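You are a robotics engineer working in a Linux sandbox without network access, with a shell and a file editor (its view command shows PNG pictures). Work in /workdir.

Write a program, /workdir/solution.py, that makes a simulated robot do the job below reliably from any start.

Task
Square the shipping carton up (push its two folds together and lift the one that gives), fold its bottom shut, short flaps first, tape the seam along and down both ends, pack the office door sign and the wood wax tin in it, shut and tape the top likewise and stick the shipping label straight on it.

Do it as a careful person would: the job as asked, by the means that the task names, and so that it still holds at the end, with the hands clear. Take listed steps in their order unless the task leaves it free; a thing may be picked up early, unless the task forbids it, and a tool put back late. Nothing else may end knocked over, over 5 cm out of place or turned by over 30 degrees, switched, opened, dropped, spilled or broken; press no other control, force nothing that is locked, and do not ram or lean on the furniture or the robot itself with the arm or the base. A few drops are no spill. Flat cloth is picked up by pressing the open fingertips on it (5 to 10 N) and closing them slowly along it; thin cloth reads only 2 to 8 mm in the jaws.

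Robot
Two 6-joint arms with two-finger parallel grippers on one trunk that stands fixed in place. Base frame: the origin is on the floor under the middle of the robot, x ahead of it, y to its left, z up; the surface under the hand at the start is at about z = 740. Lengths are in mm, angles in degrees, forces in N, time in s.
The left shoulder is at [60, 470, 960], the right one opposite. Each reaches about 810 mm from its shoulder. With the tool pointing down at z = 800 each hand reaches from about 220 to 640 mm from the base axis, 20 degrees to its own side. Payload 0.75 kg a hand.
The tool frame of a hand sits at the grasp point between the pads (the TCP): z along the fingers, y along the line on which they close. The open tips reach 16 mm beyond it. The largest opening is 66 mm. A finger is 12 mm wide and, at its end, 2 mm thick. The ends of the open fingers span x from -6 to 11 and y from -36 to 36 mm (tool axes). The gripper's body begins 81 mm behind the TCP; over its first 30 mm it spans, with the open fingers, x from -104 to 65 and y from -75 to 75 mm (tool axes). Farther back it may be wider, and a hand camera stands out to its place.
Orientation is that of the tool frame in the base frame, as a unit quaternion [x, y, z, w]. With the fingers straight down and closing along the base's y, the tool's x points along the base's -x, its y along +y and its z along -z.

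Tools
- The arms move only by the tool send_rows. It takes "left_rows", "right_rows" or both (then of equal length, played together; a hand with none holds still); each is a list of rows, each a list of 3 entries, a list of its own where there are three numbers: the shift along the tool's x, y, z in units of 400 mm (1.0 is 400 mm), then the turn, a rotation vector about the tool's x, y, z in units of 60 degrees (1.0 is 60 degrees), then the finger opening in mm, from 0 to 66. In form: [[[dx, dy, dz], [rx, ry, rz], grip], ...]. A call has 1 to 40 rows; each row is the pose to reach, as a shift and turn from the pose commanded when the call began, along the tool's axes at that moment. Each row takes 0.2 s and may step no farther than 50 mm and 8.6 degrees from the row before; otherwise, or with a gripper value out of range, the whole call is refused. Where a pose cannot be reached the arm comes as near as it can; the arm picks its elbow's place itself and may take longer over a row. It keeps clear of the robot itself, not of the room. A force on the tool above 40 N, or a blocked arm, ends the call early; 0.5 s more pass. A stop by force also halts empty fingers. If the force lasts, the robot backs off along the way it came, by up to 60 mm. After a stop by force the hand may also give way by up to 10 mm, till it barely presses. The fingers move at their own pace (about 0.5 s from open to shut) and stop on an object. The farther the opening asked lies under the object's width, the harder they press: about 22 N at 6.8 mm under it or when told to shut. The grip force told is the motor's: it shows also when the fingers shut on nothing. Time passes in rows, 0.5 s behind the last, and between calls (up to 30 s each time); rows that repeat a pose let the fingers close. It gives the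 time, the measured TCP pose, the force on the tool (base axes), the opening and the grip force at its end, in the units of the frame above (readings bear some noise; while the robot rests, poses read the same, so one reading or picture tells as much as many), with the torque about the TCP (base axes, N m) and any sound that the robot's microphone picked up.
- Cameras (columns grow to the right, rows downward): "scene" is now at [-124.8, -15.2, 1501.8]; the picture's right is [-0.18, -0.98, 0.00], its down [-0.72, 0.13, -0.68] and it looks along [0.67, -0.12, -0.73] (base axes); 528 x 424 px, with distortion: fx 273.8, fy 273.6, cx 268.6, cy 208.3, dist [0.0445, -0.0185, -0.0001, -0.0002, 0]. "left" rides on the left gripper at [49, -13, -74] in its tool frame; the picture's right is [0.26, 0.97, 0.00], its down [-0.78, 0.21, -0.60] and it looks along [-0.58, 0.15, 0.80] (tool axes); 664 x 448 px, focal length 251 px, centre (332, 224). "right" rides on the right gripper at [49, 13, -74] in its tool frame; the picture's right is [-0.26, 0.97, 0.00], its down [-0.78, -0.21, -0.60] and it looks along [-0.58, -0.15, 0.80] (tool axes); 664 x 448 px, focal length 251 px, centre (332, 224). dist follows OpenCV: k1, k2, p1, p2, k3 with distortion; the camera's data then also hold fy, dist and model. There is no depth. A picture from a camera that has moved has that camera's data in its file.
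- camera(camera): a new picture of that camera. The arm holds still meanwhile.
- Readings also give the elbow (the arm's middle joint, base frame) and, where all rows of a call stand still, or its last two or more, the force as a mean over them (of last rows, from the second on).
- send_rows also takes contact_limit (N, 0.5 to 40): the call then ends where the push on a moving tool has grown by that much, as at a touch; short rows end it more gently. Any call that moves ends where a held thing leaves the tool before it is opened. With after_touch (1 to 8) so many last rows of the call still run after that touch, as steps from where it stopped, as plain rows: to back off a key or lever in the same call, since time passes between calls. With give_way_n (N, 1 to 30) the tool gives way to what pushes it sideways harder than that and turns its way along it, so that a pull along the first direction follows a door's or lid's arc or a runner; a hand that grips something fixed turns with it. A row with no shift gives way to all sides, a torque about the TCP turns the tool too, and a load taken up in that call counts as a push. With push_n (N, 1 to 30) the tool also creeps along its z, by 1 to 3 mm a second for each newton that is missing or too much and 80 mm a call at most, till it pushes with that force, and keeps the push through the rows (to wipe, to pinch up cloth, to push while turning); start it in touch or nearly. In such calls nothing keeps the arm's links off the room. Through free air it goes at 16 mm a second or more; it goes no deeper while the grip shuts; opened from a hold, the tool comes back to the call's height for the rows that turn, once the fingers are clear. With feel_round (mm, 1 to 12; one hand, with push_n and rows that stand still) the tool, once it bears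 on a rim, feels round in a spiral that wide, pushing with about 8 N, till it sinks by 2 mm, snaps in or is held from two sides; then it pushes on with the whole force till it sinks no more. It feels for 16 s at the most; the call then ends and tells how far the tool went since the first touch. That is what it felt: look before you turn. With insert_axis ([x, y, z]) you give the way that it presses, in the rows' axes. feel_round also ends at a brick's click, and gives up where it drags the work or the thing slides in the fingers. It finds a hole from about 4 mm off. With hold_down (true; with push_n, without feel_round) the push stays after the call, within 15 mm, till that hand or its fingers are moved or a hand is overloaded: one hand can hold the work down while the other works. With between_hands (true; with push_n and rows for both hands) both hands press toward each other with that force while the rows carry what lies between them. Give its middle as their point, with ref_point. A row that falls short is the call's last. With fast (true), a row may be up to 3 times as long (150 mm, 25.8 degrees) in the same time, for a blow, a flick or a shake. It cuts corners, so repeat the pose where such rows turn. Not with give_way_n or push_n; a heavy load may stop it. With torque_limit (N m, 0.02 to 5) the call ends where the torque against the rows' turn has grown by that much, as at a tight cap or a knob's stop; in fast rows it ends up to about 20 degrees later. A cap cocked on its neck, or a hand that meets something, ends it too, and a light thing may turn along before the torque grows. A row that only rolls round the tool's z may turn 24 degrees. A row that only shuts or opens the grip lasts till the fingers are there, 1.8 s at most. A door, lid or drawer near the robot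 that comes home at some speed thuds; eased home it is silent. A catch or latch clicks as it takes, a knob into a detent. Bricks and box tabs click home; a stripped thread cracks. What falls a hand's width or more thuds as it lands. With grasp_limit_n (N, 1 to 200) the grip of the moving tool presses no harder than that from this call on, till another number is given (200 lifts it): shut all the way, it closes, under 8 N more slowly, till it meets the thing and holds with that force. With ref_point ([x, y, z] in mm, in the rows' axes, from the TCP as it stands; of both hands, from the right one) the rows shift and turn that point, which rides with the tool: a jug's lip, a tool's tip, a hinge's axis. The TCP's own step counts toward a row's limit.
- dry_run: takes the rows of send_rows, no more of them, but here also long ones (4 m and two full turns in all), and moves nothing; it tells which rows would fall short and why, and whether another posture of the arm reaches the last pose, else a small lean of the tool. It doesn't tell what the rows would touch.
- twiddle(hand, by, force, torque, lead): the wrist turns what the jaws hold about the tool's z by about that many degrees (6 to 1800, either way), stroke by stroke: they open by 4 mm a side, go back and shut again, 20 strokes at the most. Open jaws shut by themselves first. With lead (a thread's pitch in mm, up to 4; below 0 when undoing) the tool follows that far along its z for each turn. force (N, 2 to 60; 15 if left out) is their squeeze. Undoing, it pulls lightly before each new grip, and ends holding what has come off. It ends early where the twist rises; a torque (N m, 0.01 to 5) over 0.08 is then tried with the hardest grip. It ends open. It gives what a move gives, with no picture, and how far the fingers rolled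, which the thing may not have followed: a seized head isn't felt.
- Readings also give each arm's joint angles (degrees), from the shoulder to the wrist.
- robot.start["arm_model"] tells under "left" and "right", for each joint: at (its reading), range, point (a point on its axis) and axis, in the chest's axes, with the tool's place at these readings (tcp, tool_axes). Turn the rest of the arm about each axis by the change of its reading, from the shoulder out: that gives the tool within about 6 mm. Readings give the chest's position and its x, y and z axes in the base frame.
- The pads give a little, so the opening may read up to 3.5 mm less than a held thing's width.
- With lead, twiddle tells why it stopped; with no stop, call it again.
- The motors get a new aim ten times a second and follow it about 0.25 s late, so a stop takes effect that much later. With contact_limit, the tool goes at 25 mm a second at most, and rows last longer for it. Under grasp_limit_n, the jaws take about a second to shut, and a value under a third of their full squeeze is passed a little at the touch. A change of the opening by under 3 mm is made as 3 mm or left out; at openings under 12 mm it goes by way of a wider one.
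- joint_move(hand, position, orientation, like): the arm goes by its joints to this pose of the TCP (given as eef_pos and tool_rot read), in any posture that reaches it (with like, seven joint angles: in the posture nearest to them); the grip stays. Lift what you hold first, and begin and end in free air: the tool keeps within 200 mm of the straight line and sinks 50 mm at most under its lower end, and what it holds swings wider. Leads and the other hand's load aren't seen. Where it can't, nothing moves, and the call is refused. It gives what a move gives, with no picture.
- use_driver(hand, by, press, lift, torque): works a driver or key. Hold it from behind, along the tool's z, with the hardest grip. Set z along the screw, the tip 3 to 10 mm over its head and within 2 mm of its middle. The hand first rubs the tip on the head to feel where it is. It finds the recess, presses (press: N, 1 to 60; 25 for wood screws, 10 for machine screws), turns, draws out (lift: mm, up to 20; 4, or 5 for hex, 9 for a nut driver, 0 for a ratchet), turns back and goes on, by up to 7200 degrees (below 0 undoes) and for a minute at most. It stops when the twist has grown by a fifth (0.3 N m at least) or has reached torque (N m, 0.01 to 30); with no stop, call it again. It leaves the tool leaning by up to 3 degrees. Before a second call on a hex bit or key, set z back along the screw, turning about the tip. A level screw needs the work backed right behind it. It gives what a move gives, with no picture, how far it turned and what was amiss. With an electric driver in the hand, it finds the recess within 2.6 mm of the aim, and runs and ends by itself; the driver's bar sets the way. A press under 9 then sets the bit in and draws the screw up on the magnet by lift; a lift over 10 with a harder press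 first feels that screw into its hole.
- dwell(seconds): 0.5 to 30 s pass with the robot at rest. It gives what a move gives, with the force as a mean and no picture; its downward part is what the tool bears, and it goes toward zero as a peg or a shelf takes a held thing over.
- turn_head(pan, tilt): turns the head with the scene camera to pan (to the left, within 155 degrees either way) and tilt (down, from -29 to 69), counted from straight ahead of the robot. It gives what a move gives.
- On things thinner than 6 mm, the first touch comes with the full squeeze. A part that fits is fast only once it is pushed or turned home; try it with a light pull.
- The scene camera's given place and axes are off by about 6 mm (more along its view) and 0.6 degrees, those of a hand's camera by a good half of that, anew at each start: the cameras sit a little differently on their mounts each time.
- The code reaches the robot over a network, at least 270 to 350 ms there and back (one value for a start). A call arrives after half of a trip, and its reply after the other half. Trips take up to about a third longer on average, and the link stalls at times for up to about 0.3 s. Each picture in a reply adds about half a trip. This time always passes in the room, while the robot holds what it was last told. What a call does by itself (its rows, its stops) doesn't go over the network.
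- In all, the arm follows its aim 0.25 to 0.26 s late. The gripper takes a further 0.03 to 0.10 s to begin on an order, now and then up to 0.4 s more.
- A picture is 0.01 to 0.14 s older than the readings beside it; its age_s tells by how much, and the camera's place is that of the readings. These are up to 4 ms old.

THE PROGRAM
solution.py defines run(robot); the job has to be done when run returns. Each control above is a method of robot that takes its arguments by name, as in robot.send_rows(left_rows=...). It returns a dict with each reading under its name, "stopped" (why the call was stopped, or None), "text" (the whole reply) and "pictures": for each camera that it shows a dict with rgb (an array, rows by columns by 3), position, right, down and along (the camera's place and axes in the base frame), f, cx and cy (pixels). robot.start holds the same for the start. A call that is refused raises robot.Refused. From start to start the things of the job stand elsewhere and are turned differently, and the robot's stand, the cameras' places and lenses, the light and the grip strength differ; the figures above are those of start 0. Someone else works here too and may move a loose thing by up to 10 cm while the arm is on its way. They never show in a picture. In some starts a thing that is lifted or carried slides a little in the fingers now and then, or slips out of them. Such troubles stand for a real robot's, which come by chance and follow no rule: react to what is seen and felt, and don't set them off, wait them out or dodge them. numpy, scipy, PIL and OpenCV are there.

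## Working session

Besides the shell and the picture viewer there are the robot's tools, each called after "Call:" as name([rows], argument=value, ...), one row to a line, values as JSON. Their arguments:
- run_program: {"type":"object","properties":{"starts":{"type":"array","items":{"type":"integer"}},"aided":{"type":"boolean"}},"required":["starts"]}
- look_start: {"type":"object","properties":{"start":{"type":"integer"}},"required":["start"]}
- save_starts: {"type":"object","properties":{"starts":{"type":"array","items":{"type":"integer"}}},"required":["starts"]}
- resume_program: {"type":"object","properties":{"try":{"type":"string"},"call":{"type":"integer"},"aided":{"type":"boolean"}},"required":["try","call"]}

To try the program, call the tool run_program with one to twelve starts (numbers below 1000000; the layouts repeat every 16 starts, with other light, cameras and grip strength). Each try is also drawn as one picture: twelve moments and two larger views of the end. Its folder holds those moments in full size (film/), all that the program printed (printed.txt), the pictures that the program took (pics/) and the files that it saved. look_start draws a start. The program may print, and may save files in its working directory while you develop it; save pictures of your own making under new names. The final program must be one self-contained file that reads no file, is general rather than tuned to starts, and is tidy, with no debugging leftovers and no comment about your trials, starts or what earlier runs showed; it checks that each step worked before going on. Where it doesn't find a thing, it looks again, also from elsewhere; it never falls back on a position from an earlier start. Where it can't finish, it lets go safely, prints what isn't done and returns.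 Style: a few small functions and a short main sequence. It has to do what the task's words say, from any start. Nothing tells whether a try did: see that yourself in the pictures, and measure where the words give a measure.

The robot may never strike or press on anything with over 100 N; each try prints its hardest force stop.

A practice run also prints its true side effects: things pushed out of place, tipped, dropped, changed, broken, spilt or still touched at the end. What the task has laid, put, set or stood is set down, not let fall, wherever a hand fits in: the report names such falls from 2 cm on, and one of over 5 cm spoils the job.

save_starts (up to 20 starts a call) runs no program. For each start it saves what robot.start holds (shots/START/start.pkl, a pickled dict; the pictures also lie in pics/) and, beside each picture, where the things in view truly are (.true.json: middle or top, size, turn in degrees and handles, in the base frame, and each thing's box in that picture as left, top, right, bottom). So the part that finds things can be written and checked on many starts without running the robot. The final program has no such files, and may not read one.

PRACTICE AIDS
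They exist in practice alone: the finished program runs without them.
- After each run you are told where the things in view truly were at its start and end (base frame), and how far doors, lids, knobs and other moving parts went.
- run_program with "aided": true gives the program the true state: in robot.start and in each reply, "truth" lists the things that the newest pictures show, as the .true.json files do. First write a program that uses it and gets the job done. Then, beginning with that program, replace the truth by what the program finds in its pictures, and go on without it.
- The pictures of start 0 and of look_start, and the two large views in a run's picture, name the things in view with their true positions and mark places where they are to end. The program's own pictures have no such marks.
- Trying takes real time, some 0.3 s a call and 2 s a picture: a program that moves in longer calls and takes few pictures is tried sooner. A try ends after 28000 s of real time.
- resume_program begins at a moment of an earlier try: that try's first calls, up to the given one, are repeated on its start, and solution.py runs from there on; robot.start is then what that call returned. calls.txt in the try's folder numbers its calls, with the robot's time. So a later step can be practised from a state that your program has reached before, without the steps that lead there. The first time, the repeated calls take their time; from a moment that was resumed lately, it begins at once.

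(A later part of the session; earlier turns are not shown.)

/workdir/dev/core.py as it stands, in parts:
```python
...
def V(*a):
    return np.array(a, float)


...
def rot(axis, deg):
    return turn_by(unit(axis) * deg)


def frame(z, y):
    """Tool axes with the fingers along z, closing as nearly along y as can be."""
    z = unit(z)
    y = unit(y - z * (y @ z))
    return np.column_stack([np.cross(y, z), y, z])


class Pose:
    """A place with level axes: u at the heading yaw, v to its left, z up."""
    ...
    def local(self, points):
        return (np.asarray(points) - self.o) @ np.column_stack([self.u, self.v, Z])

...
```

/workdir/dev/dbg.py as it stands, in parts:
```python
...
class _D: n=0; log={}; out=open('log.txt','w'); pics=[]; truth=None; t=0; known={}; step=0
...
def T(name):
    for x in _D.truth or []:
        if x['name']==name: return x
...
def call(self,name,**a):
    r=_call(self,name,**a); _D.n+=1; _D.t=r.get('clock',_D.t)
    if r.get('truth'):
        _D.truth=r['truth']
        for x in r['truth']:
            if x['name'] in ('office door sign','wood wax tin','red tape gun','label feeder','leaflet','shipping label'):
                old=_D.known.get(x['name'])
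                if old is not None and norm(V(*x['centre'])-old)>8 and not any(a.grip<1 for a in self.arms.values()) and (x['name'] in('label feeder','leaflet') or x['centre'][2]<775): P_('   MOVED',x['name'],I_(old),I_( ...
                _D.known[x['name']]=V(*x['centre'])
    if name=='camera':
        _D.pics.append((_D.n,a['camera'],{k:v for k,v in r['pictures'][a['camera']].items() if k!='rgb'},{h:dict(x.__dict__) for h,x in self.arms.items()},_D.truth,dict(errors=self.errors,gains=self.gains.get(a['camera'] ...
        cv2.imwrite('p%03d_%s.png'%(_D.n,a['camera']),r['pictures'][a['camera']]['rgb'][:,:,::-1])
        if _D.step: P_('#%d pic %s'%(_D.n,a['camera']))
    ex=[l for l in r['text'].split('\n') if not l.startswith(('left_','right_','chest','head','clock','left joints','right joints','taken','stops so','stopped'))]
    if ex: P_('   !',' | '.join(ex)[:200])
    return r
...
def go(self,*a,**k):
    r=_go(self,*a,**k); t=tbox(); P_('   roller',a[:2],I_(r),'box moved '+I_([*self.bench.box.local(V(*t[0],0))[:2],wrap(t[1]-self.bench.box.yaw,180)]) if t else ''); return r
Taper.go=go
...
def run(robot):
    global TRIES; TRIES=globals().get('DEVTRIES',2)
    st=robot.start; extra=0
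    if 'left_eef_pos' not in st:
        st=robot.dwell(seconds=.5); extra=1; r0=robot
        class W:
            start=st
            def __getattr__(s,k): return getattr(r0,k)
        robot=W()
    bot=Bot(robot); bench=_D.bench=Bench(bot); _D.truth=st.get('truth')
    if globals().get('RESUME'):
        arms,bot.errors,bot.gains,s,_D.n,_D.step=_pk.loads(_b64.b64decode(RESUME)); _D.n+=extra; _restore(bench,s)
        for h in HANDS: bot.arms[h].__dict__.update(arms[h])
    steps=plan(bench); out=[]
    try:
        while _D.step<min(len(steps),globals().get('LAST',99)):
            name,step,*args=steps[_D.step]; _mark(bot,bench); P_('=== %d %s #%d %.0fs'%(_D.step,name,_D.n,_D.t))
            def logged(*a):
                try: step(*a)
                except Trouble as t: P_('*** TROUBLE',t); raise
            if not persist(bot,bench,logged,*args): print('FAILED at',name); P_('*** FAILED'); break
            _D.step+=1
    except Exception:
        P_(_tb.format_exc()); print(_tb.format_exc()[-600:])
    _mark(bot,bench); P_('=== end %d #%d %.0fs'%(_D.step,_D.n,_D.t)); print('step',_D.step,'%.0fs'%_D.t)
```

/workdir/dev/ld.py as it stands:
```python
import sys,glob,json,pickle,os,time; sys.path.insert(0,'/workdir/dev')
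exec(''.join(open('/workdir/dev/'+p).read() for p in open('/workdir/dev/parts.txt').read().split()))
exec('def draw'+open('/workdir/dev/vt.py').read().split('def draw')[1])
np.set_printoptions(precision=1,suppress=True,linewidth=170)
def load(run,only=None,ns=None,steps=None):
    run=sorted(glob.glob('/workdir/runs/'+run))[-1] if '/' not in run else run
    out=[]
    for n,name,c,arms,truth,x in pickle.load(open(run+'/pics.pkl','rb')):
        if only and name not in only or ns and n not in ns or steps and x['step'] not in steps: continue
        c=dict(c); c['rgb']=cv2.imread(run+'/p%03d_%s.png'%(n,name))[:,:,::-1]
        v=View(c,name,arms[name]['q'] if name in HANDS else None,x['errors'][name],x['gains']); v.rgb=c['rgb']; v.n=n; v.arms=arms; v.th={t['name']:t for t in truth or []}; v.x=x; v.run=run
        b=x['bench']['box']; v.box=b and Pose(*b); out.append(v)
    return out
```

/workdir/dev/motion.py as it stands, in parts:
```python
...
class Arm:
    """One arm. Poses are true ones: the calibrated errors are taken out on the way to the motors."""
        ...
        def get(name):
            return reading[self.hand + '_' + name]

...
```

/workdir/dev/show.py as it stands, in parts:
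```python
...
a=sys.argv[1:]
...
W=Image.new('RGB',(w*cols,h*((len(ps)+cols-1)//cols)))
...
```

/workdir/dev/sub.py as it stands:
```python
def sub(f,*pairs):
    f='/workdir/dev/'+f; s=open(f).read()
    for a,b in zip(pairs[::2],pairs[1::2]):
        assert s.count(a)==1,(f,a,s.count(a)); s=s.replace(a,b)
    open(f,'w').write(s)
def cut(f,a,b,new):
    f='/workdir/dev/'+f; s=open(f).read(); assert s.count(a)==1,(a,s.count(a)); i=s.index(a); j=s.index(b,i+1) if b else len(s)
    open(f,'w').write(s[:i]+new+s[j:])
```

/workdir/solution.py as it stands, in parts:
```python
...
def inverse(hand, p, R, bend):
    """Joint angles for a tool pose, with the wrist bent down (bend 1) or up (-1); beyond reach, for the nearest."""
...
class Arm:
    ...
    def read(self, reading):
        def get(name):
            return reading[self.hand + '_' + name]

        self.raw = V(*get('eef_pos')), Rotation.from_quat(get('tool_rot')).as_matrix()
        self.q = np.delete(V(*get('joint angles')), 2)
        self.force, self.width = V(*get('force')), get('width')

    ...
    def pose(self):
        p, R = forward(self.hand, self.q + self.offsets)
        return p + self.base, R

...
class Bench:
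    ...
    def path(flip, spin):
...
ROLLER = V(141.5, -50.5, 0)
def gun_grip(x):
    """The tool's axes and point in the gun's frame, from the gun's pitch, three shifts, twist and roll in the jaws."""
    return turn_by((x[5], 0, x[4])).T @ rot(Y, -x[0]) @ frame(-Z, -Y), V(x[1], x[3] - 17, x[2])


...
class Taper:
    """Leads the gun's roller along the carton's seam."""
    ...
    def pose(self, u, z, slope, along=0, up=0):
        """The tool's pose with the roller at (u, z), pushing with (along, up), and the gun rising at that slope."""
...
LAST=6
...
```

```bash
cd /workdir/dev; grep -n -A12 "def tgrip" old/*.py | head -30; python3 - <<'E'
from ld import *
for run in ('068_start0','068_start15','067_start0','067_start8','066_start0'):
  for v in load(run,steps=[5]):
    g=v.th.get('red tape gun')
    if g and v.arms['right']['grip']<1 and v.arms['right']['width']>15: print(run,v.n,v.name,{k:g[k] for k in g if k not in('name','box')}, v.x['bench']['grip'])
E
```

```text
old/dbg.py:88:def tgrip(b):
old/dbg.py-89-    g=T('red tape gun')
old/dbg.py-90-    if g and 'handles' in g:
old/dbg.py-91-        p,R=b.right.pose; C=R.T@(V(*g['centre'])-p); H=R.T@(V(*g['handles'][0])-p); d=C-H
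old/dbg.py-92-        pitch=np.degrees(np.arctan2(d[2],d[0])); A=rot(Y,-pitch)@frame(-Z,-Y); q=-(A@C)
old/dbg.py-93-        _D.S['grip']=V(pitch,q[0],q[2])
old/dbg.py-94-    return _D.S['grip']
old/dbg.py-95-CAMP={'left':V(49,-13,-74),'right':V(49,13,-74)}
old/dbg.py-96-def camaxes(h):
old/dbg.py-97-    s=1 if h=='left' else -1
old/dbg.py-98-    a=unit(V(-.58,.15*s,.8)); r=unit(V(.26*s,.97,0)); r=unit(r-a*(r@a)); return np.column_stack([r,np.cross(a,r),a])
old/dbg.py-99-def dview(h,eye,target,up):
old/dbg.py-100-    a=unit(target-eye); r=unit(np.cross(a,up)); R=np.column_stack([r,np.cross(a,r),a])@camaxes(h).T
068_start0 284 right {'centre': [554.0, -233.0, 1096.0], 'size': [307.0, 125.0, 58.0], 'yaw': 102.0, 'tilt': 100, 'foot_top_z': [931.0, 1262.0], 'handles': [[545.0, -247.0, 1190.0]]} [ 40.  -43.4  -2.    0.    0.    0. ]
068_start0 285 scene {'centre': [554.0, -233.0, 1096.0], 'size': [307.0, 125.0, 58.0], 'yaw': 102.0, 'tilt': 100, 'foot_top_z': [931.0, 1262.0], 'handles': [[545.0, -247.0, 1190.0]]} [ 40.  -43.4  -2.    0.    0.    0. ]
068_start0 316 right {'centre': [448.0, -510.0, 864.0], 'size': [307.0, 125.0, 58.0], 'yaw': 7.0, 'tilt': 3, 'foot_top_z': [827.0, 901.0], 'handles': [[357.0, -538.0, 860.0]]} [ 50.6 -47.8  -6.5  -0.8  -1.3  -1.6]
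068_start0 317 scene {'centre': [447.0, -510.0, 863.0], 'size': [307.0, 125.0, 58.0], 'yaw': 7.0, 'tilt': 3, 'foot_top_z': [826.0, 900.0], 'handles': [[357.0, -538.0, 859.0]]} [ 50.6 -47.8  -6.5  -0.8  -1.3  -1.6]
068_start15 276 right {'centre': [572.0, -246.0, 1096.0], 'size': [307.0, 125.0, 58.0], 'yaw': 105.0, 'tilt': 99, 'foot_top_z': [931.0, 1262.0], 'handles': [[564.0, -258.0, 1190.0]]} [ 40.  -43.4  -2.    0.    0.    0. ]
068_start15 277 scene {'centre': [572.0, -246.0, 1097.0], 'size': [307.0, 125.0, 58.0], 'yaw': 105.0, 'tilt': 99, 'foot_top_z': [931.0, 1262.0], 'handles': [[564.0, -258.0, 1191.0]]} [ 40.  -43.4  -2.    0.    0.    0. ]
068_start15 308 right {'centre': [383.0, -586.0, 864.0], 'size': [307.0, 125.0, 58.0], 'yaw': 20.0, 'tilt': 3, 'foot_top_z': [826.0, 902.0], 'handles': [[302.0, -634.0, 858.0]]} [ 49.2 -44.8  -9.8  -1.9  -0.1  -1.9]
068_start15 309 scene {'centre': [383.0, -586.0, 864.0], 'size': [307.0, 125.0, 58.0], 'yaw': 20.0, 'tilt': 3, 'foot_top_z': [826.0, 902.0], 'handles': [[302.0, -634.0, 858.0]]} [ 49.2 -44.8  -9.8  -1.9  -0.1  -1.9]
067_start0 242 right {'centre': [534.0, -229.0, 1093.0], 'size': [307.0, 125.0, 58.0], 'yaw': 98.0, 'tilt': 100, 'foot_top_z': [928.0, 1259.0], 'handles': [[524.0, -243.0, 1187.0]]} [ 40.  -43.4  -2.    0.    0.    0. ]
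067_start0 243 scene {'centre': [534.0, -229.0, 1093.0], 'size': [307.0, 125.0, 58.0], 'yaw': 98.0, 'tilt': 100, 'foot_top_z': [928.0, 1259.0], 'handles': [[524.0, -243.0, 1187.0]]} [ 40.  -43.4  -2.    0.    0.    0. ]
067_start0 272 right {'centre': [468.0, -506.0, 833.0], 'size': [307.0, 125.0, 58.0], 'yaw': 7.0, 'tilt': 11, 'foot_top_z': [775.0, 892.0], 'handles': [[379.0, -535.0, 851.0]]} [ 50.5 -48.7  -6.8  -0.3  -1.3  -0.8]
067_start0 273 scene {'centre': [467.0, -506.0, 833.0], 'size': [307.0, 125.0, 58.0], 'yaw': 7.0, 'tilt': 11, 'foot_top_z': [775.0, 892.0], 'handles': [[379.0, -535.0, 851.0]]} [ 50.5 -48.7  -6.8  -0.3  -1.3  -0.8]
067_start8 214 right {'centre': [540.0, -228.0, 1095.0], 'size': [307.0, 125.0, 58.0], 'yaw': -175.0, 'tilt': 82, 'foot_top_z': [929.0, 1260.0], 'handles': [[548.0, -217.0, 1189.0]]} [ 40.  -43.4  -2.    0.    0.    0. ]
067_start8 215 scene {'centre': [540.0, -228.0, 1095.0], 'size': [307.0, 125.0, 58.0], 'yaw': -175.0, 'tilt': 82, 'foot_top_z': [930.0, 1260.0], 'handles': [[548.0, -217.0, 1189.0]]} [ 40.  -43.4  -2.    0.    0.    0. ]
067_start8 248 right {'centre': [532.0, -454.0, 829.0], 'size': [307.0, 125.0, 58.0], 'yaw': -3.0, 'tilt': 25, 'foot_top_z': [737.0, 922.0], 'handles': [[447.0, -466.0, 869.0]]} [ 32.1 -49.5   4.1  -0.5  -0.   -0.6]
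067_start8 249 scene {'centre': [532.0, -454.0, 829.0], 'size': [307.0, 125.0, 58.0], 'yaw': -3.0, 'tilt': 25, 'foot_top_z': [737.0, 922.0], 'handles': [[447.0, -466.0, 869.0]]} [ 32.1 -49.5   4.1  -0.5  -0.   -0.6]
067_start8 253 scene {'centre': [211.0, -503.0, 975.0], 'size': [307.0, 125.0, 58.0], 'yaw': 172.0, 'tilt': 86, 'foot_top_z': [819.0, 1131.0], 'handles': [[218.0, -486.0, 1069.0]]} [ 57.4 -63.2 -10.1  -2.1   0.4   0.7]
067_start8 260 right {'centre': [517.0, -456.0, 818.0], 'size': [307.0, 125.0, 58.0], 'yaw': -4.0, 'tilt': 20, 'foot_top_z': [738.0, 899.0], 'handles': [[428.0, -467.0, 851.0]]} [ 57.4 -63.2 -10.1  -2.1   0.4   0.7]
067_start8 261 scene {'centre': [517.0, -456.0, 818.0], 'size': [307.0, 125.0, 58.0], 'yaw': -4.0, 'tilt': 20, 'foot_top_z': [738.0, 899.0], 'handles': [[428.0, -467.0, 850.0]]} [ 57.4 -63.2 -10.1  -2.1   0.4   0.7]
066_start0 324 right {'centre': [614.0, -153.0, 1079.0], 'size': [307.0, 125.0, 58.0], 'yaw': 120.0, 'tilt': 95, 'foot_top_z': [914.0, 1244.0], 'handles': [[611.0, -160.0, 1174.0]]} [ 40.  -43.4  -2.    0.    0.    0. ]
066_start0 325 scene {'centre': [614.0, -153.0, 1079.0], 'size': [307.0, 125.0, 58.0], 'yaw': 120.0, 'tilt': 95, 'foot_top_z': [914.0, 1244.0], 'handles': [[611.0, -160.0, 1174.0]]} [ 40.  -43.4  -2.    0.    0.    0. ]
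066_start0 355 right {'centre': [448.0, -512.0, 855.0], 'size': [307.0, 125.0, 58.0], 'yaw': 4.0, 'tilt': 5, 'foot_top_z': [820.0, 891.0], 'handles': [[356.0, -536.0, 856.0]]} [ 45.9 -52.4 -15.1  -1.9  -0.7  -0.9]
066_start0 356 scene {'centre': [448.0, -512.0, 855.0], 'size': [307.0, 125.0, 58.0], 'yaw': 4.0, 'tilt': 5, 'foot_top_z': [820.0, 890.0], 'handles': [[356.0, -536.0, 856.0]]} [ 45.9 -52.4 -15.1  -1.9  -0.7  -0.9]
```

```bash
cd /workdir/dev; cat > /tmp/g.py <<'E'
from ld import *
def tg(v):
    g=v.th['red tape gun']; a=Arm.__new__(Arm); a.__dict__.update(v.arms['right']); p,R=a.pose
    C=R.T@(V(*g['centre'])-p); H=R.T@(V(*g['handles'][0])-p); d=C-H
    pitch=np.degrees(np.arctan2(d[2],d[0])); A=rot(Y,-pitch)@frame(-Z,-Y); q=-(A@C)
    return V(pitch,q[0],q[2],q[1]), a.offsets
for run in ('068_start0','068_start15','067_start0','067_start8','066_start0'):
  for v in load(run,steps=[5],only=['right']):
    g=v.th.get('red tape gun')
    if g and v.arms['right']['grip']<1 and v.arms['right']['width']>15: print(run,v.n,v.name,*tg(v))
E
cp /tmp/g.py g2.py; python3 g2.py; grep -h GRIP /workdir/runs/06[678]*/log.txt; for r in 066_start0 067_start0 067_start15 067_start8; do echo $r; grep -E "roller|snap" /workdir/runs/$r/log.txt | cut -c1-100 | paste -sd' ' | sed 's/  */ /g; s/roller//g; s/box moved//g'; done; python3 show.py 068_start0 273,284,285 3 0.6
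```

```text
068_start0 284 right [ 51.5 -50.3   3.8 -18.1] [-0.   0.  -0.  -2.7  4.   2.5]
068_start0 316 right [ 47.3 -68.1 -12.3 -23.9] [-0.   0.  -0.  -2.7  4.   2.5]
068_start15 276 right [ 50.2 -45.4  -9.6 -27.4] [ 0.3 -0.1  0.   1.2  1.8 -0.1]
068_start15 308 right [ 45.  -56.9 -13.8 -14.1] [ 0.3 -0.1  0.   1.2  1.8 -0.1]
067_start0 242 right [ 51.7 -51.5   3.6 -16.7] [-0.   0.  -0.1 -2.7  4.   2.5]
067_start0 272 right [ 60.4 -89.7  -6.6 -23.5] [-0.   0.  -0.1 -2.7  4.   2.5]
067_start8 214 right [ 33.1 -51.3   4.6  -8.2] [ 0.   0.3 -0.  -1.4 -0.9  1.6]
067_start8 248 right [ 57.3 -79.   -1.5 -21.2] [ 0.   0.3 -0.  -1.4 -0.9  1.6]
067_start8 260 right [ 76.1 -78.5  -4.4 -21.2] [ 0.   0.3 -0.  -1.4 -0.9  1.6]
066_start0 324 right [ 46.9 -54.5  -5.6 -16.3] [-0.1 -0.1  0.  -2.7  3.9  2.5]
066_start0 355 right [ 45.2 -72.  -14.8 -23.1] [-0.1 -0.1  0.  -2.7  3.9  2.5]
   GRIP [ 45.9 -52.4 -15.1  -1.9  -0.7  -0.9] [ 5.9 -2.1 -8.5]
   GRIP [ 45.4 -56.  -21.5  -3.4  -2.3  -6.3] [ -7.5   2.8 -13.7]
   GRIP [ 50.5 -48.7  -6.8  -0.3  -1.3  -0.8] [ 7.2  0.4 -9. ]
   GRIP [ 60.6 -72.1  -8.1  -2.3  -1.3  -1.2] [ -7.2   5.8 -14.5]
   GRIP [ 37.3 -48.4 -10.8  -3.4  -0.   -1.8] [ 1.1  6.3 -1. ]
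   GRIP [ 50.4 -57.5 -12.1  -5.3  -1.3  -1.5] [-3.7 -7.7 -5.9]
   GRIP [ 32.1 -49.5   4.1  -0.5  -0.   -0.6] [-0.8 -9.2 -1.9]
   GRIP [ 57.4 -63.2 -10.1  -2.1   0.4   0.7] [ -1.3   1.7 -18.1]
   GRIP [ 82.  -64.8 -24.4  -3.1   0.7  -0.8] [  9.6   0.  -14.5]
   GRIP [ 50.6 -47.8  -6.5  -0.8  -1.3  -1.6] [ 6.9  1.2 -8.3]
   GRIP [ 47.8 -54.3 -15.2  -2.6  -1.7  -3.2] [ -6.5   5.2 -10.5]
   GRIP [ 49.2 -44.8  -9.8  -1.9  -0.1  -1.9] [ 0.6  8.2 -0.2]
   GRIP [ 47.1 -51.6 -17.7  -3.4  -0.7  -3.8] [-2.8 -6.7 -3.5]
066_start0
  (155, -38) [136 -22 -56]  [-1 9 0]  (122, -38) [112 -1 -41]  [-1 9 0]  (122, -4) [108 -1 -9]  [-1 8 0]  (120, 14) [104 2 2]  [-1 8 0]  (120, 22) [103 -3 9]  [-2 8 0]  (120, 30) [102 -3 13]  [-2 8 0]  (120, 38) [85 -4 28]  [-2 8 0]  (104, 12) [119 18 2]  [-2 8 0]  (40, 12) [95 1 -20]  [-2 8 0]  (-40, 12) [35 3 1]  [-82 55 -6]  (-100, 12) [-25 1 0]  [-87 48 -6]  (-118, 12) [-83 -21 -11]  [-112 37 -18]  (-122, -2) [-41 -16 12]  [-107 33 -17]  (-122, -55) [-38 1 -4]  [-108 32 -17]
067_start0
  (155, -38) [152 -4 -46]  [2 6 1]  (122, -38) [109 2 -41]  [-14 6 1]  (122, -4) [107 0 -7]  [-14 6 1]  (120, 14) [86 3 17]  [-14 7 2]  (104, 12) [110 -10 -10]  [-14 7 2]  (40, 12) [75 -6 -11]  [-17 5 2]  (-40, 12) [24 12 13]  [-39 -3 -8]  (-100, 12) [-43 20 31]  (-118, 12) [-83 8 39]  (-126, 12) [-93 2 39]  (-134, 12) [-102 -1 37]  (-142, 12) [-106 -3 36]  (-150, 12) [-111 -4 36]  (-158, 12) [-119 -14 27]  (-122, -2) [-98 0 39]  [-111 5 -31]  (-122, -55) [-94 -1 -43]  [6 -85 -31]
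067_start15
  (155, -38) [152 0 -40]  [4 -4 1]  (122, -38) [97 -1 -39]  [-20 -5 1]  (122, -4) [92 -2 -7]  [-26 -5 1]  (120, 14) [83 4 14]  [-26 -5 1]  (104, 12) [112 -9 -15]  [-26 -5 1]  (40, 12) [66 -7 -11]  [-39 -4 2]  (-40, 12) [11 4 -7]  [-87 37 28]  (-100, 12) [-17 16 -1]  [-87 37 28]  (-118, 12) [-6 17 9]  [-113 54 41]  (-126, 12) [-6 11 11]  [-112 53 40]  (-134, 12) [-8 6 14]  [-112 52 40]  (-142, 12) [-12 5 14]  [-112 52 40]  (-150, 12) [-16 4 13]  [-113 53 40]  (-158, 12) [-19 4 15]  [-113 53 41]  (-122, -2) [8 -12 30]  [-104 46 35]  (-122, -55) [19 0 4]  [-96 44 32]
067_start8
  (155, -38) [151 0 -40]  [-2 1 -1]  (122, -38) [120 0 -41]  [-14 5 2]  (122, -4) [114 -1 -8]  [-16 6 3]  (120, 14) [108 3 14]  [-17 5 2]  (120, 22) [106 1 18]  [-18 4 2]  (120, 30) [104 -1 25]  [-18 3 1]  (104, 12) [112 -12 -12]  [-17 8 3]  (40, 12) [77 -5 -6]  [-19 6 2]  (-40, 12) [65 -14 -4]  [-64 45 33]  (-100, 12) [35 6 21]  [-73 51 34]  (-118, 12) [35 1 32]  [-73 50 34]  (-126, 12) [-7 18 39]  [-74 52 33]  (-134, 12) [-13 13 49]  [-74 51 33]  (-142, 12) [-26 8 56]  [-76 49 33]  (-150, 12) [-54 7 56]  [-80 47 33]  (-158, 12) [-91 0 48]  [-85 43 33]  (-122, -2) [-74 -7 37]  [-85 44 33]  (-122, -55) [-61 3 10]  [-85 43 33]
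/workdir/runs/068_start0 3
```

View /tmp/m.png

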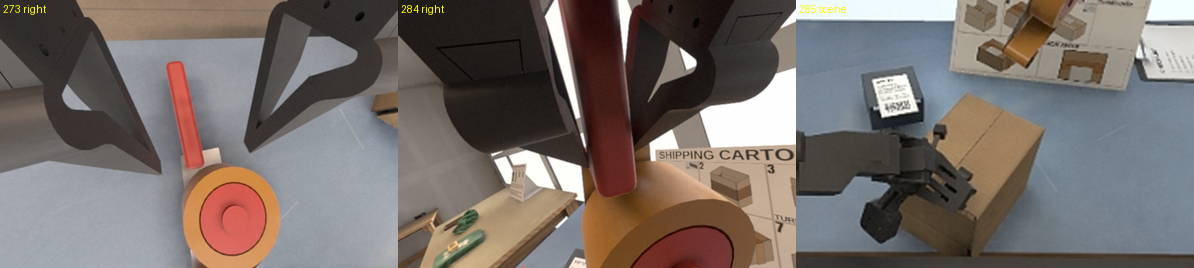

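```bash
cd /workdir/dev; python3 - <<'E'
import pickle,glob
for r in ('044_start9','058_start9','060_start9'):
    try:
        ps=pickle.load(open('/workdir/runs/'+r+'/pics.pkl','rb')); print(r,[(p[0],p[1]) for p in ps])
    except Exception as e: print(r,e)
E
for r in /workdir/runs/06[4-9]_*; do echo $(basename $r) $(stat -c %y $r/log.txt | cut -c12-19) $(tail -1 $r/log.txt); done; ls /workdir/runs/068_start0 | grep -v "^p[0-9]"
```

```text
044_start9 [(182, 'scene'), (190, 'scene')]
058_start9 [(365, 'scene'), (369, 'left'), (373, 'right'), (383, 'scene'), (387, 'right'), (389, 'right'), (395, 'scene'), (396, 'right'), (411, 'scene'), (412, 'right'), (424, 'scene')]
060_start9 [(387, 'right'), (389, 'right'), (395, 'scene'), (396, 'right'), (411, 'scene'), (412, 'right'), (424, 'scene'), (427, 'right'), (438, 'left'), (442, 'left'), (444, 'left'), (445, 'scene'), (447, 'left'), (448, 'scene'), (450, 'left'), (451, 'scene'), (453, 'left'), (454, 'scene')]
064_start0 15:16:56 === end 5 #283 731s
064_start10 15:14:20 === end 5 #233 570s
064_start13 15:09:31 === end 5 #139 322s
064_start15 15:13:35 === end 5 #244 527s
064_start2 15:10:43 === end 3 #177 394s
064_start3 15:10:02 === end 5 #140 337s
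064_start6 15:10:14 === end 5 #148 356s
064_start8 15:14:38 === end 3 #269 585s
065_start0 15:27:31 >> 370 r0+ r6+ r14+ r23+ r25+
066_start0 15:52:26 === end 5 #369 936s
066_start10 15:45:35 === end 5 #306 739s
066_start13 15:40:34 === end 5 #216 479s
066_start15 15:45:12 === end 5 #291 699s
066_start2 15:52:48 === end 5 #488 1096s
066_start8 15:46:24 === end 3 #386 801s
067_start0 16:24:14 === end 5 #283 668s
067_start13 16:19:29 === end 5 #221 522s
067_start15 16:33:22 === end 7 #451 1116s
067_start8 16:23:16 === end 5 #261 639s
068_start0 17:04:11 === end 7 #365 904s
068_start13 17:01:23 === end 5 #356 892s
068_start15 17:02:56 === end 7 #355 861s
068_start8 17:01:26 === end 3 #412 985s
069_start13 17:26:27 === end 5 #325 766s
calls.txt
film
film.png
log.txt
pics
pics.pkl
printed.txt
solution.py
states.pkl
```

```bash
cd /workdir/dev; ZM=.6 python3 show.py 058_start9 387,389,395,396,411,412,424 3 0.66
```

```text
/workdir/runs/058_start9 7
```

View /tmp/m.png

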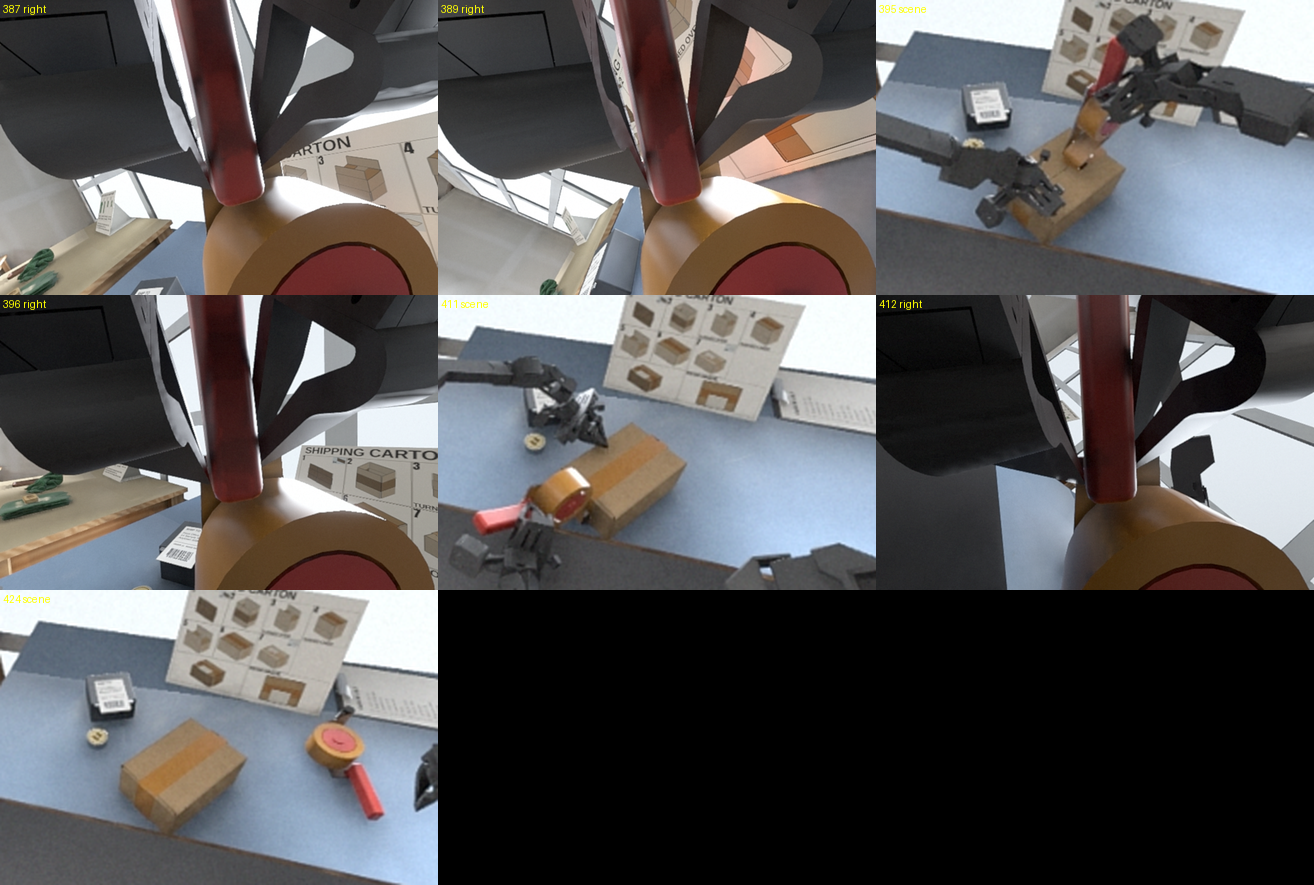

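```bash
cd /workdir/dev; cat > g3.py <<'E'
from ld import *
best=[]
for run in sorted(glob.glob('/workdir/runs/06[3-8]_*')):
    try: vs=pickle.load(open(run+'/pics.pkl','rb'))
    except: continue
    for n,name,c,arms,truth,x in vs:
        g=[t for t in truth or [] if t['name']=='red tape gun']
        if name=='scene' or not g or g[0].get('tilt',0)>5: continue
        g=g[0]; P=Pose(*g['centre'][:2],g['yaw'],g['centre'][2])
        if g.get('handles') and P.local(g['handles'][0])[0]>0: P=Pose(*g['centre'][:2],g['yaw']+180,g['centre'][2])
        d=(P(130,-30)-V(*c['position']))@np.column_stack([c[k] for k in('right','down','along')])
        u,v=c['cx']+c['f']*d[0]/d[2],c['cy']+c['f']*d[1]/d[2]
        if d[2]>0 and 60<u<600 and 50<v<330: best.append((d[2],run,n,name,u,v))
best.sort(); ims=[]
for d,run,n,name,u,v in best[:6]:
    im=cv2.imread(run+'/p%03d_%s.png'%(n,name)); s=int(251*90/d); im=cv2.copyMakeBorder(im,200,200,200,200,0)
    ims.append(cv2.resize(im[int(v)+200-s:int(v)+200+s,int(u)+200-s:int(u)+200+s],(400,400),interpolation=cv2.INTER_CUBIC)); print(d,run,n)
cv2.imwrite('/tmp/m.png',np.vstack([np.hstack(ims[:3]),np.hstack(ims[3:6])]))
E
python3 g3.py
```

```text
Traceback (most recent call last):
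  File "/workdir/dev/g3.py", line 6, in <module>
    for n,name,c,arms,truth,x in vs:
        ^^^^^^^^^^^^^^^^^^^^^
ValueError: not enough values to unpack (expected 6, got 5)
```

View /tmp/m.png

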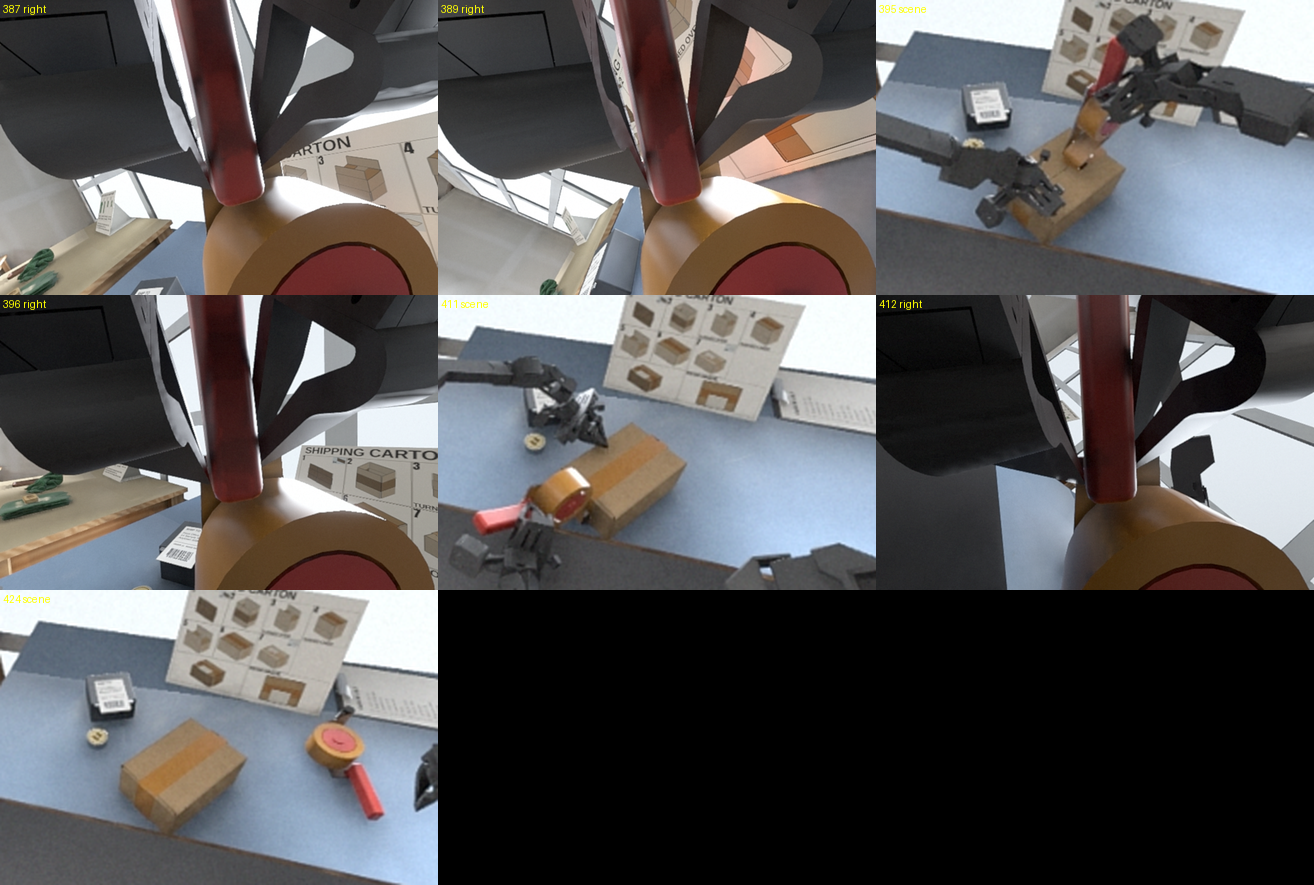

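```bash
cd /workdir/dev; sed -i 's/truth,x in vs/truth,*x in vs/' g3.py; python3 g3.py
```

```text
322.0726137123125 /workdir/runs/066_start0 42
322.2668091710725 /workdir/runs/064_start0 42
322.9784464903794 /workdir/runs/068_start0 42
323.0790312700543 /workdir/runs/067_start0 42
324.16984480975935 /workdir/runs/063_start9 23
325.94437674220376 /workdir/runs/064_start3 32
```

```bash
cd /workdir/dev; python3 - <<'E'
import pickle,glob,os
for r in sorted(glob.glob('/workdir/runs/0[0-4]*')):
    try:
        ps=pickle.load(open(r+'/pics.pkl','rb')); s=open(r+'/solution.py').read()
        if 'gun' in s: print(os.path.basename(r),' '.join('%d%s'%(p[0],p[1][0]) for p in ps[-14:]))
    except Exception as e: pass
E
```

```text
012_start9 2s 7r 9r 11r 12s 16r 17s 19r 20s 22r 23s
013_start25 2s 8r 17r 18s 22s 28r 37r 38s 42s 49r 58r 59s 63s
013_start9 2s 8r 17r 18s 22s 26r 35r 36s 40s 47r 56r 57s 61s
014_start8 2s 12r
015_start8 2s
016_start11 2s 13r
017_start11 2s 13r 18s 19r 26s 28s 30s
018_start11 19s 26s 28s 30s
019_start11 18r 21r 24s 30s 32s 34s
020_start11 19r 21s 28s 30s 32s
021_start9 3r 4s 6r 7s 9r 11r 14r 16r 21s
022_start9 2s 8l 25l 37s 42s 47s 52s 72s
023_start9 79s
024_start9 77s 78l 79r 86s 87l 88r 91s 92l 93r
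025_start9 38s
026_start9 80s 85s
027_start9 78r 80r 82s 84s 88s
028_start9 100s 104s 106s
029_start9 117s 120s 127l 130s
030_start9 136s 137l 140s 147s
031_start9 150s 157s 163s 164r
032_start9 172s 180r 181s 183r 186r 187s
033_start9 180s 187s 189s 191s 192l 194s 196s 198s 199l
034_start9 40s 56l 57r 60l 62l 64l 66l 68l 70l 72l 73s
035_start9 186s 189s 192s 194s 195l 197s 200l 202s 203l
036_start9 60l 62l 65l 67l 69l 70s
037_start9 182s 190s 192s 193l 195s 198l 200l
038_start9 182s 191s 193s 194l 196s 199l
039_start9 200s 209s 214s 217s 219s 227s
040_start9 205s 222s 234s
043_start9 182s 184s 190s
044_start9 182s 190s
045_start9 209s 217l 222r 225s
046_start9 226s 233s 235s 238s 240s 243s 246s 250l 252l 254l
047_start9 233l 234r 238s 244s
048_start9 251s 255s 261s 265s
049_start9 272s 281s 288s 295s
```

```bash
cd /workdir/dev; python3 show.py 021_start9 3,6,9,11,14,16 3 0.66; cp /tmp/m.png /tmp/a.png; python3 show.py 037_start9 193,198,200 3 0.66;  python3 -c "
from PIL import Image
a,b=Image.open('/tmp/a.png'),Image.open('/tmp/m.png'); W=Image.new('RGB',(a.width,a.height+b.height)); W.paste(a,(0,0)); W.paste(b,(0,a.height)); W.save('/tmp/m.png')"
```

```text
/workdir/runs/021_start9 6
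/workdir/runs/037_start9 3
```

View /tmp/m.png

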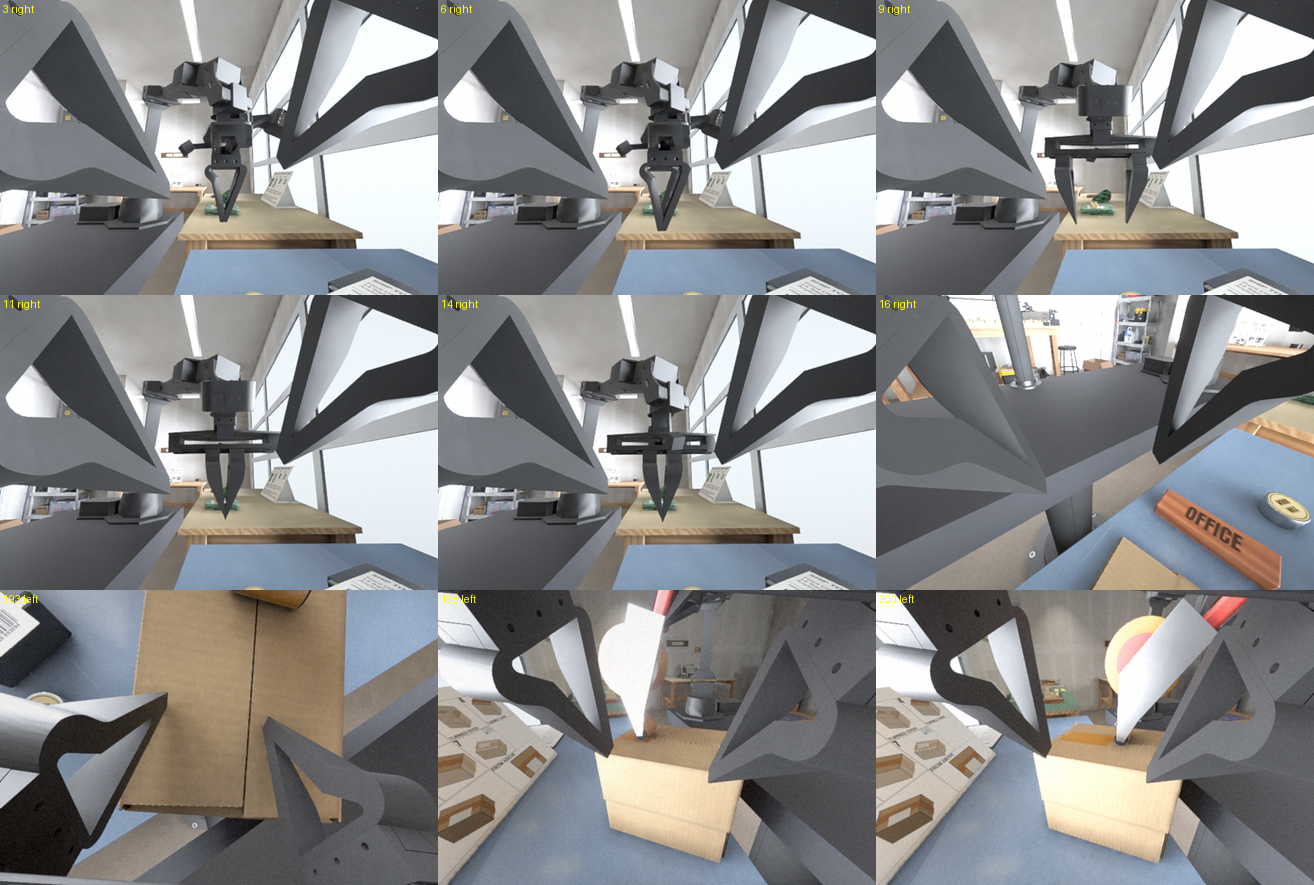

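```bash
cd /workdir/dev; cat > mk.py <<'E'
import sys,glob,pickle,base64,os
# mk.py LAST [run call] | mk.py final | mk.py x.py run call   (x.py defines exp(bot,bench); call is a picture or step mark)
a=sys.argv[1:]
open('/workdir/solution.py','w').write('def run(robot): raise SystemExit("build failed")')
parts=[p for p in open('/workdir/dev/parts.txt').read().split()]
src=''.join(open('/workdir/dev/'+p).read() for p in parts+['dbg.py']*(a[0]!='final'))
if a[0].endswith('.py'): src+='\n'+open('/workdir/dev/'+a[0]).read()
elif a[0]!='final': src+='\nLAST=%s\n'%a[0]
if len(a)>1:
    run=sorted(glob.glob('/workdir/runs/'+a[1]+'*'))[-1]; n=int(a[2])
    st=pickle.load(open(run+'/states.pkl','rb')).get(n)
    if st is None:
        ps=pickle.load(open(run+'/pics.pkl','rb')); _,name,c,arms,truth,x=[p for p in ps if p[0]==n][0]
        gains={p[1]:p[5]['gains'] for p in ps if p[5]['gains'] is not None}
        st=pickle.dumps((arms,x['errors'],gains,x['bench'],n,x['step']))
    src+='\nRESUME=%r\n'%base64.b64encode(st).decode()
    print(run)
open('/workdir/solution.py','w').write(src); compile(src,'s','exec')
E
python3 - <<'E'
from sub import sub
sub('dbg.py',"""    try:
        while _D.step<min""","""    try:
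        if 'exp' in globals(): exp(bot,bench); globals().setdefault('LAST',0)
        while _D.step<min""")
sub('dbg.py',"{h:dict(x.__dict__) for h,x in self.arms.items()}","_pk.loads(_pk.dumps({h:x.__dict__ for h,x in self.arms.items()}))")
E
cat > t4.py <<'E'
from ld import *
class B: pass
b=B(); b.box=Pose(340,-90,-35,921)
for pitch in (33,50):
  b.grip=V(pitch,-46,-4,0,0,0); g=Taper(None,b); A,pt=gun_grip(b.grip)
  def rl(p,R): return b.box.local(p+R@A.T@(ROLLER-pt))
  for u,z,s in ((122,-38,135),(122,-4,130),(120,14,118),(104,12,100),(40,12,80),(-40,12,70),(-100,12,55),(-122,12,42),(-122,-2,30),(-122,-55,28)):
    o=rl(*g.pose(u,z,s)); print(pitch,u,z,s,'sag',o-V(u,0,z),' -u7',rl(*g.pose(u,z,s,-7))-o,' -z7',rl(*g.pose(u,z,s,0,-7))-o,inverse('right',*g.pose(u,z,s),1).round())
E
python3 t4.py
```

```text
33 122 -38 135 sag [-1.6  5.5 13.3]  -u7 [-27.8   2.9   8.3]  -z7 [  8.3  -9.  -25.1] [  5.  30.  83.  75.  68. -56.]
33 122 -4 130 sag [-2.4  5.3 13.1]  -u7 [-29.6   3.7   9.8]  -z7 [  9.6  -8.7 -24.1] [  6.  24.  82.  71.  67. -52.]
33 120 14 118 sag [-2.8  5.4 12.2]  -u7 [-34.8   4.9  10.7]  -z7 [ 10.1  -8.6 -20.7] [ 11.  14.  85.  64.  60. -52.]
33 104 12 100 sag [-1.6  5.4 10.8]  -u7 [-41.9   5.3   7.5]  -z7 [  6.3  -8.1 -16.1] [ 22.   1.  95.  51.  44. -52.]
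33 40 12 80 sag [ 0.6  5.7 10.8]  -u7 [-43.7   3.1   0.5]  -z7 [ -0.8  -8.  -15. ] [ 49. -10. 105.  -1.  25. -11.]
33 -40 12 70 sag [ 1.2  5.  10.3]  -u7 [-44.2   0.2  -2.5]  -z7 [ -3.8  -6.9 -14.7] [ 73.  -7. 104. -48.  36.  34.]
33 -100 12 55 sag [ 2.6  5.  11.1]  -u7 [-39.8  -2.5  -7.5]  -z7 [ -8.4  -6.9 -17.2] [ 92.   5.  95. -66.  56.  45.]
33 -122 12 42 sag [ 2.9  4.6 12.2]  -u7 [-34.3  -2.5  -9.3]  -z7 [ -9.9  -6.4 -20.8] [100.  16.  87. -73.  67.  43.]
33 -122 -2 30 sag [ 2.2  4.3 13. ]  -u7 [-29.3  -1.4  -8.6]  -z7 [ -9.   -5.7 -24.1] [104.  26.  84. -80.  74.  42.]
33 -122 -55 28 sag [ 1.3  4.7 12.6]  -u7 [-28.9  -0.6  -7.3]  -z7 [ -7.7  -6.2 -23.8] [104.  32.  87. -83.  74.  50.]
50 122 -38 135 sag [-2.1  5.2 11.9]  -u7 [-26.7   4.3   7.6]  -z7 [  7.6  -8.5 -21.1] [  6.  38.  62.  59.  83. -40.]
50 122 -4 130 sag [-2.8  4.9 11.6]  -u7 [-28.4   4.9   8.8]  -z7 [  8.7  -8.  -20.1] [  8.  33.  61.  55.  83. -37.]
50 120 14 118 sag [-3.   5.  10.7]  -u7 [-33.1   5.9   9.3]  -z7 [  8.9  -8.  -17.3] [ 12.  23.  65.  47.  78. -36.]
50 104 12 100 sag [-1.6  5.2  9.7]  -u7 [-39.8   6.4   6.2]  -z7 [  5.4  -7.9 -14.2] [ 24.   8.  78.  30.  63. -33.]
50 40 12 80 sag [0.8 5.1 9.6]  -u7 [-42.6   3.5  -0.2]  -z7 [ -1.2  -7.2 -13.3] [51. -3. 89. -6. 51. -6.]
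50 -40 12 70 sag [1.8 5.  9.5]  -u7 [-41.5  -0.6  -3.4]  -z7 [ -4.2  -6.8 -13.4] [ 73.   1.  87. -32.  59.  19.]
50 -100 12 55 sag [ 3.   4.7 10.1]  -u7 [-36.6  -3.1  -7.2]  -z7 [ -7.8  -6.4 -15.3] [ 91.  14.  76. -51.  75.  30.]
50 -122 12 42 sag [ 3.2  4.2 11. ]  -u7 [-31.4  -3.1  -8.5]  -z7 [ -8.9  -5.5 -17.9] [100.  26.  66. -60.  85.  30.]
50 -122 -2 30 sag [ 2.6  3.8 11.8]  -u7 [-26.8  -2.3  -7.7]  -z7 [ -8.   -4.8 -20.5] [103.  36.  63. -68.  90.  30.]
50 -122 -55 28 sag [ 1.8  4.4 11.7]  -u7 [-26.4  -1.7  -6.5]  -z7 [ -6.8  -5.6 -20.6] [104.  40.  67. -69.  88.  36.]
```

```bash
cd /workdir/dev; python3 - <<'E'
from ld import *
for v in load('068_start0',ns=[255,269,285]):
    print(v.n,v.box.values)
    for k,t in v.th.items():
        if 'carton' in k and v.n!=269 or 'gun' in k: print('  ',k,{a:t[a] for a in t if a in('centre','yaw','tilt','now','handles','top','size')})
E
cat /workdir/runs/068_start15/log.txt | grep -n "pic" | sed -n '/#2[4-8]/p' | cut -d: -f2 | paste -sd' '; sed -n '1,400p' /workdir/runs/068_start0/printed.txt | tail -12 | cut -c1-300
```

```text
255 [330.6 -89.1 -42.7]
   shipping carton {'centre': [381.0, -22.0, 866.0], 'size': [220.0, 101.0, 4.0], 'yaw': 138.0, 'tilt': 90}
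   shipping carton inside {'top': [330.0, -79.0, 911.0], 'size': [208.0, 138.0], 'yaw': 138.0}
   shipping carton back bottom flap {'centre': [276.0, -141.0, 955.0], 'handles': [[247.0, -120.0, 985.0]], 'now': -7.4}
   red tape gun {'centre': [443.0, -514.0, 769.0], 'size': [307.0, 125.0, 58.0], 'yaw': 5.0, 'tilt': 0, 'handles': [[351.0, -539.0, 769.0]]}
   shipping carton back wall {'centre': [280.0, -137.0, 866.0], 'now': 89.1}
   shipping carton left bottom flap {'centre': [385.0, -130.0, 914.0], 'handles': [[346.0, -128.0, 915.0]], 'now': 88.1}
   shipping carton left wall {'centre': [413.0, -155.0, 866.0], 'now': 90.9}
269 [324.3 -84.5 -42.8]
285 [323.1 -86.5 -35.2]
   shipping carton inside {'top': [330.0, -79.0, 911.0], 'size': [208.0, 138.0], 'yaw': 144.0}
   shipping carton right bottom flap {'centre': [272.0, -36.0, 912.0], 'handles': [[310.0, -33.0, 911.0]], 'now': 91.7}
   red tape gun {'centre': [554.0, -233.0, 1096.0], 'size': [307.0, 125.0, 58.0], 'yaw': 102.0, 'tilt': 100, 'handles': [[545.0, -247.0, 1190.0]]}
   shipping carton right wall {'centre': [241.0, -15.0, 866.0], 'now': 91.2}
   shipping carton back bottom flap {'centre': [311.0, -112.0, 917.0], 'handles': [[299.0, -67.0, 917.0]], 'now': 89.7}
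   shipping carton front bottom flap {'centre': [353.0, -48.0, 917.0], 'handles': [[364.0, -92.0, 917.0]], 'now': 90.4}
   shipping carton back wall {'centre': [289.0, -144.0, 867.0], 'now': 88.8}
   shipping carton left bottom flap {'centre': [391.0, -123.0, 913.0], 'handles': [[353.0, -127.0, 912.0]], 'now': 90.9}
   shipping carton right top flap {'centre': [241.0, -15.0, 781.0], 'handles': [[241.0, -15.0, 752.0]], 'now': -0.0}
   shipping carton back top flap {'centre': [288.0, -145.0, 778.0], 'handles': [[288.0, -145.0, 748.0]], 'now': -1.7}
   shipping carton left wall {'centre': [423.0, -145.0, 867.0], 'now': 91.2}
   shipping carton left top flap {'centre': [423.0, -145.0, 782.0], 'handles': [[424.0, -146.0, 752.0]], 'now': -0.6}
#247 pic scene #251 pic scene #261 pic scene #262 pic scene #265 pic right #276 pic right #277 pic scene
Trouble: the carton does not stand up
Trouble: stopped in row 1 (right hand): the force on the tool passed its limit at 41 N (the readings are from after the stop); the commanded pose is now the measured one
Trouble: stopped in row 1 (right hand): the force on the tool passed its limit at 42 N (the readings are from after the stop); the commanded pose is now the measured one
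FAILED at spread its top flaps
step 7 904s
```

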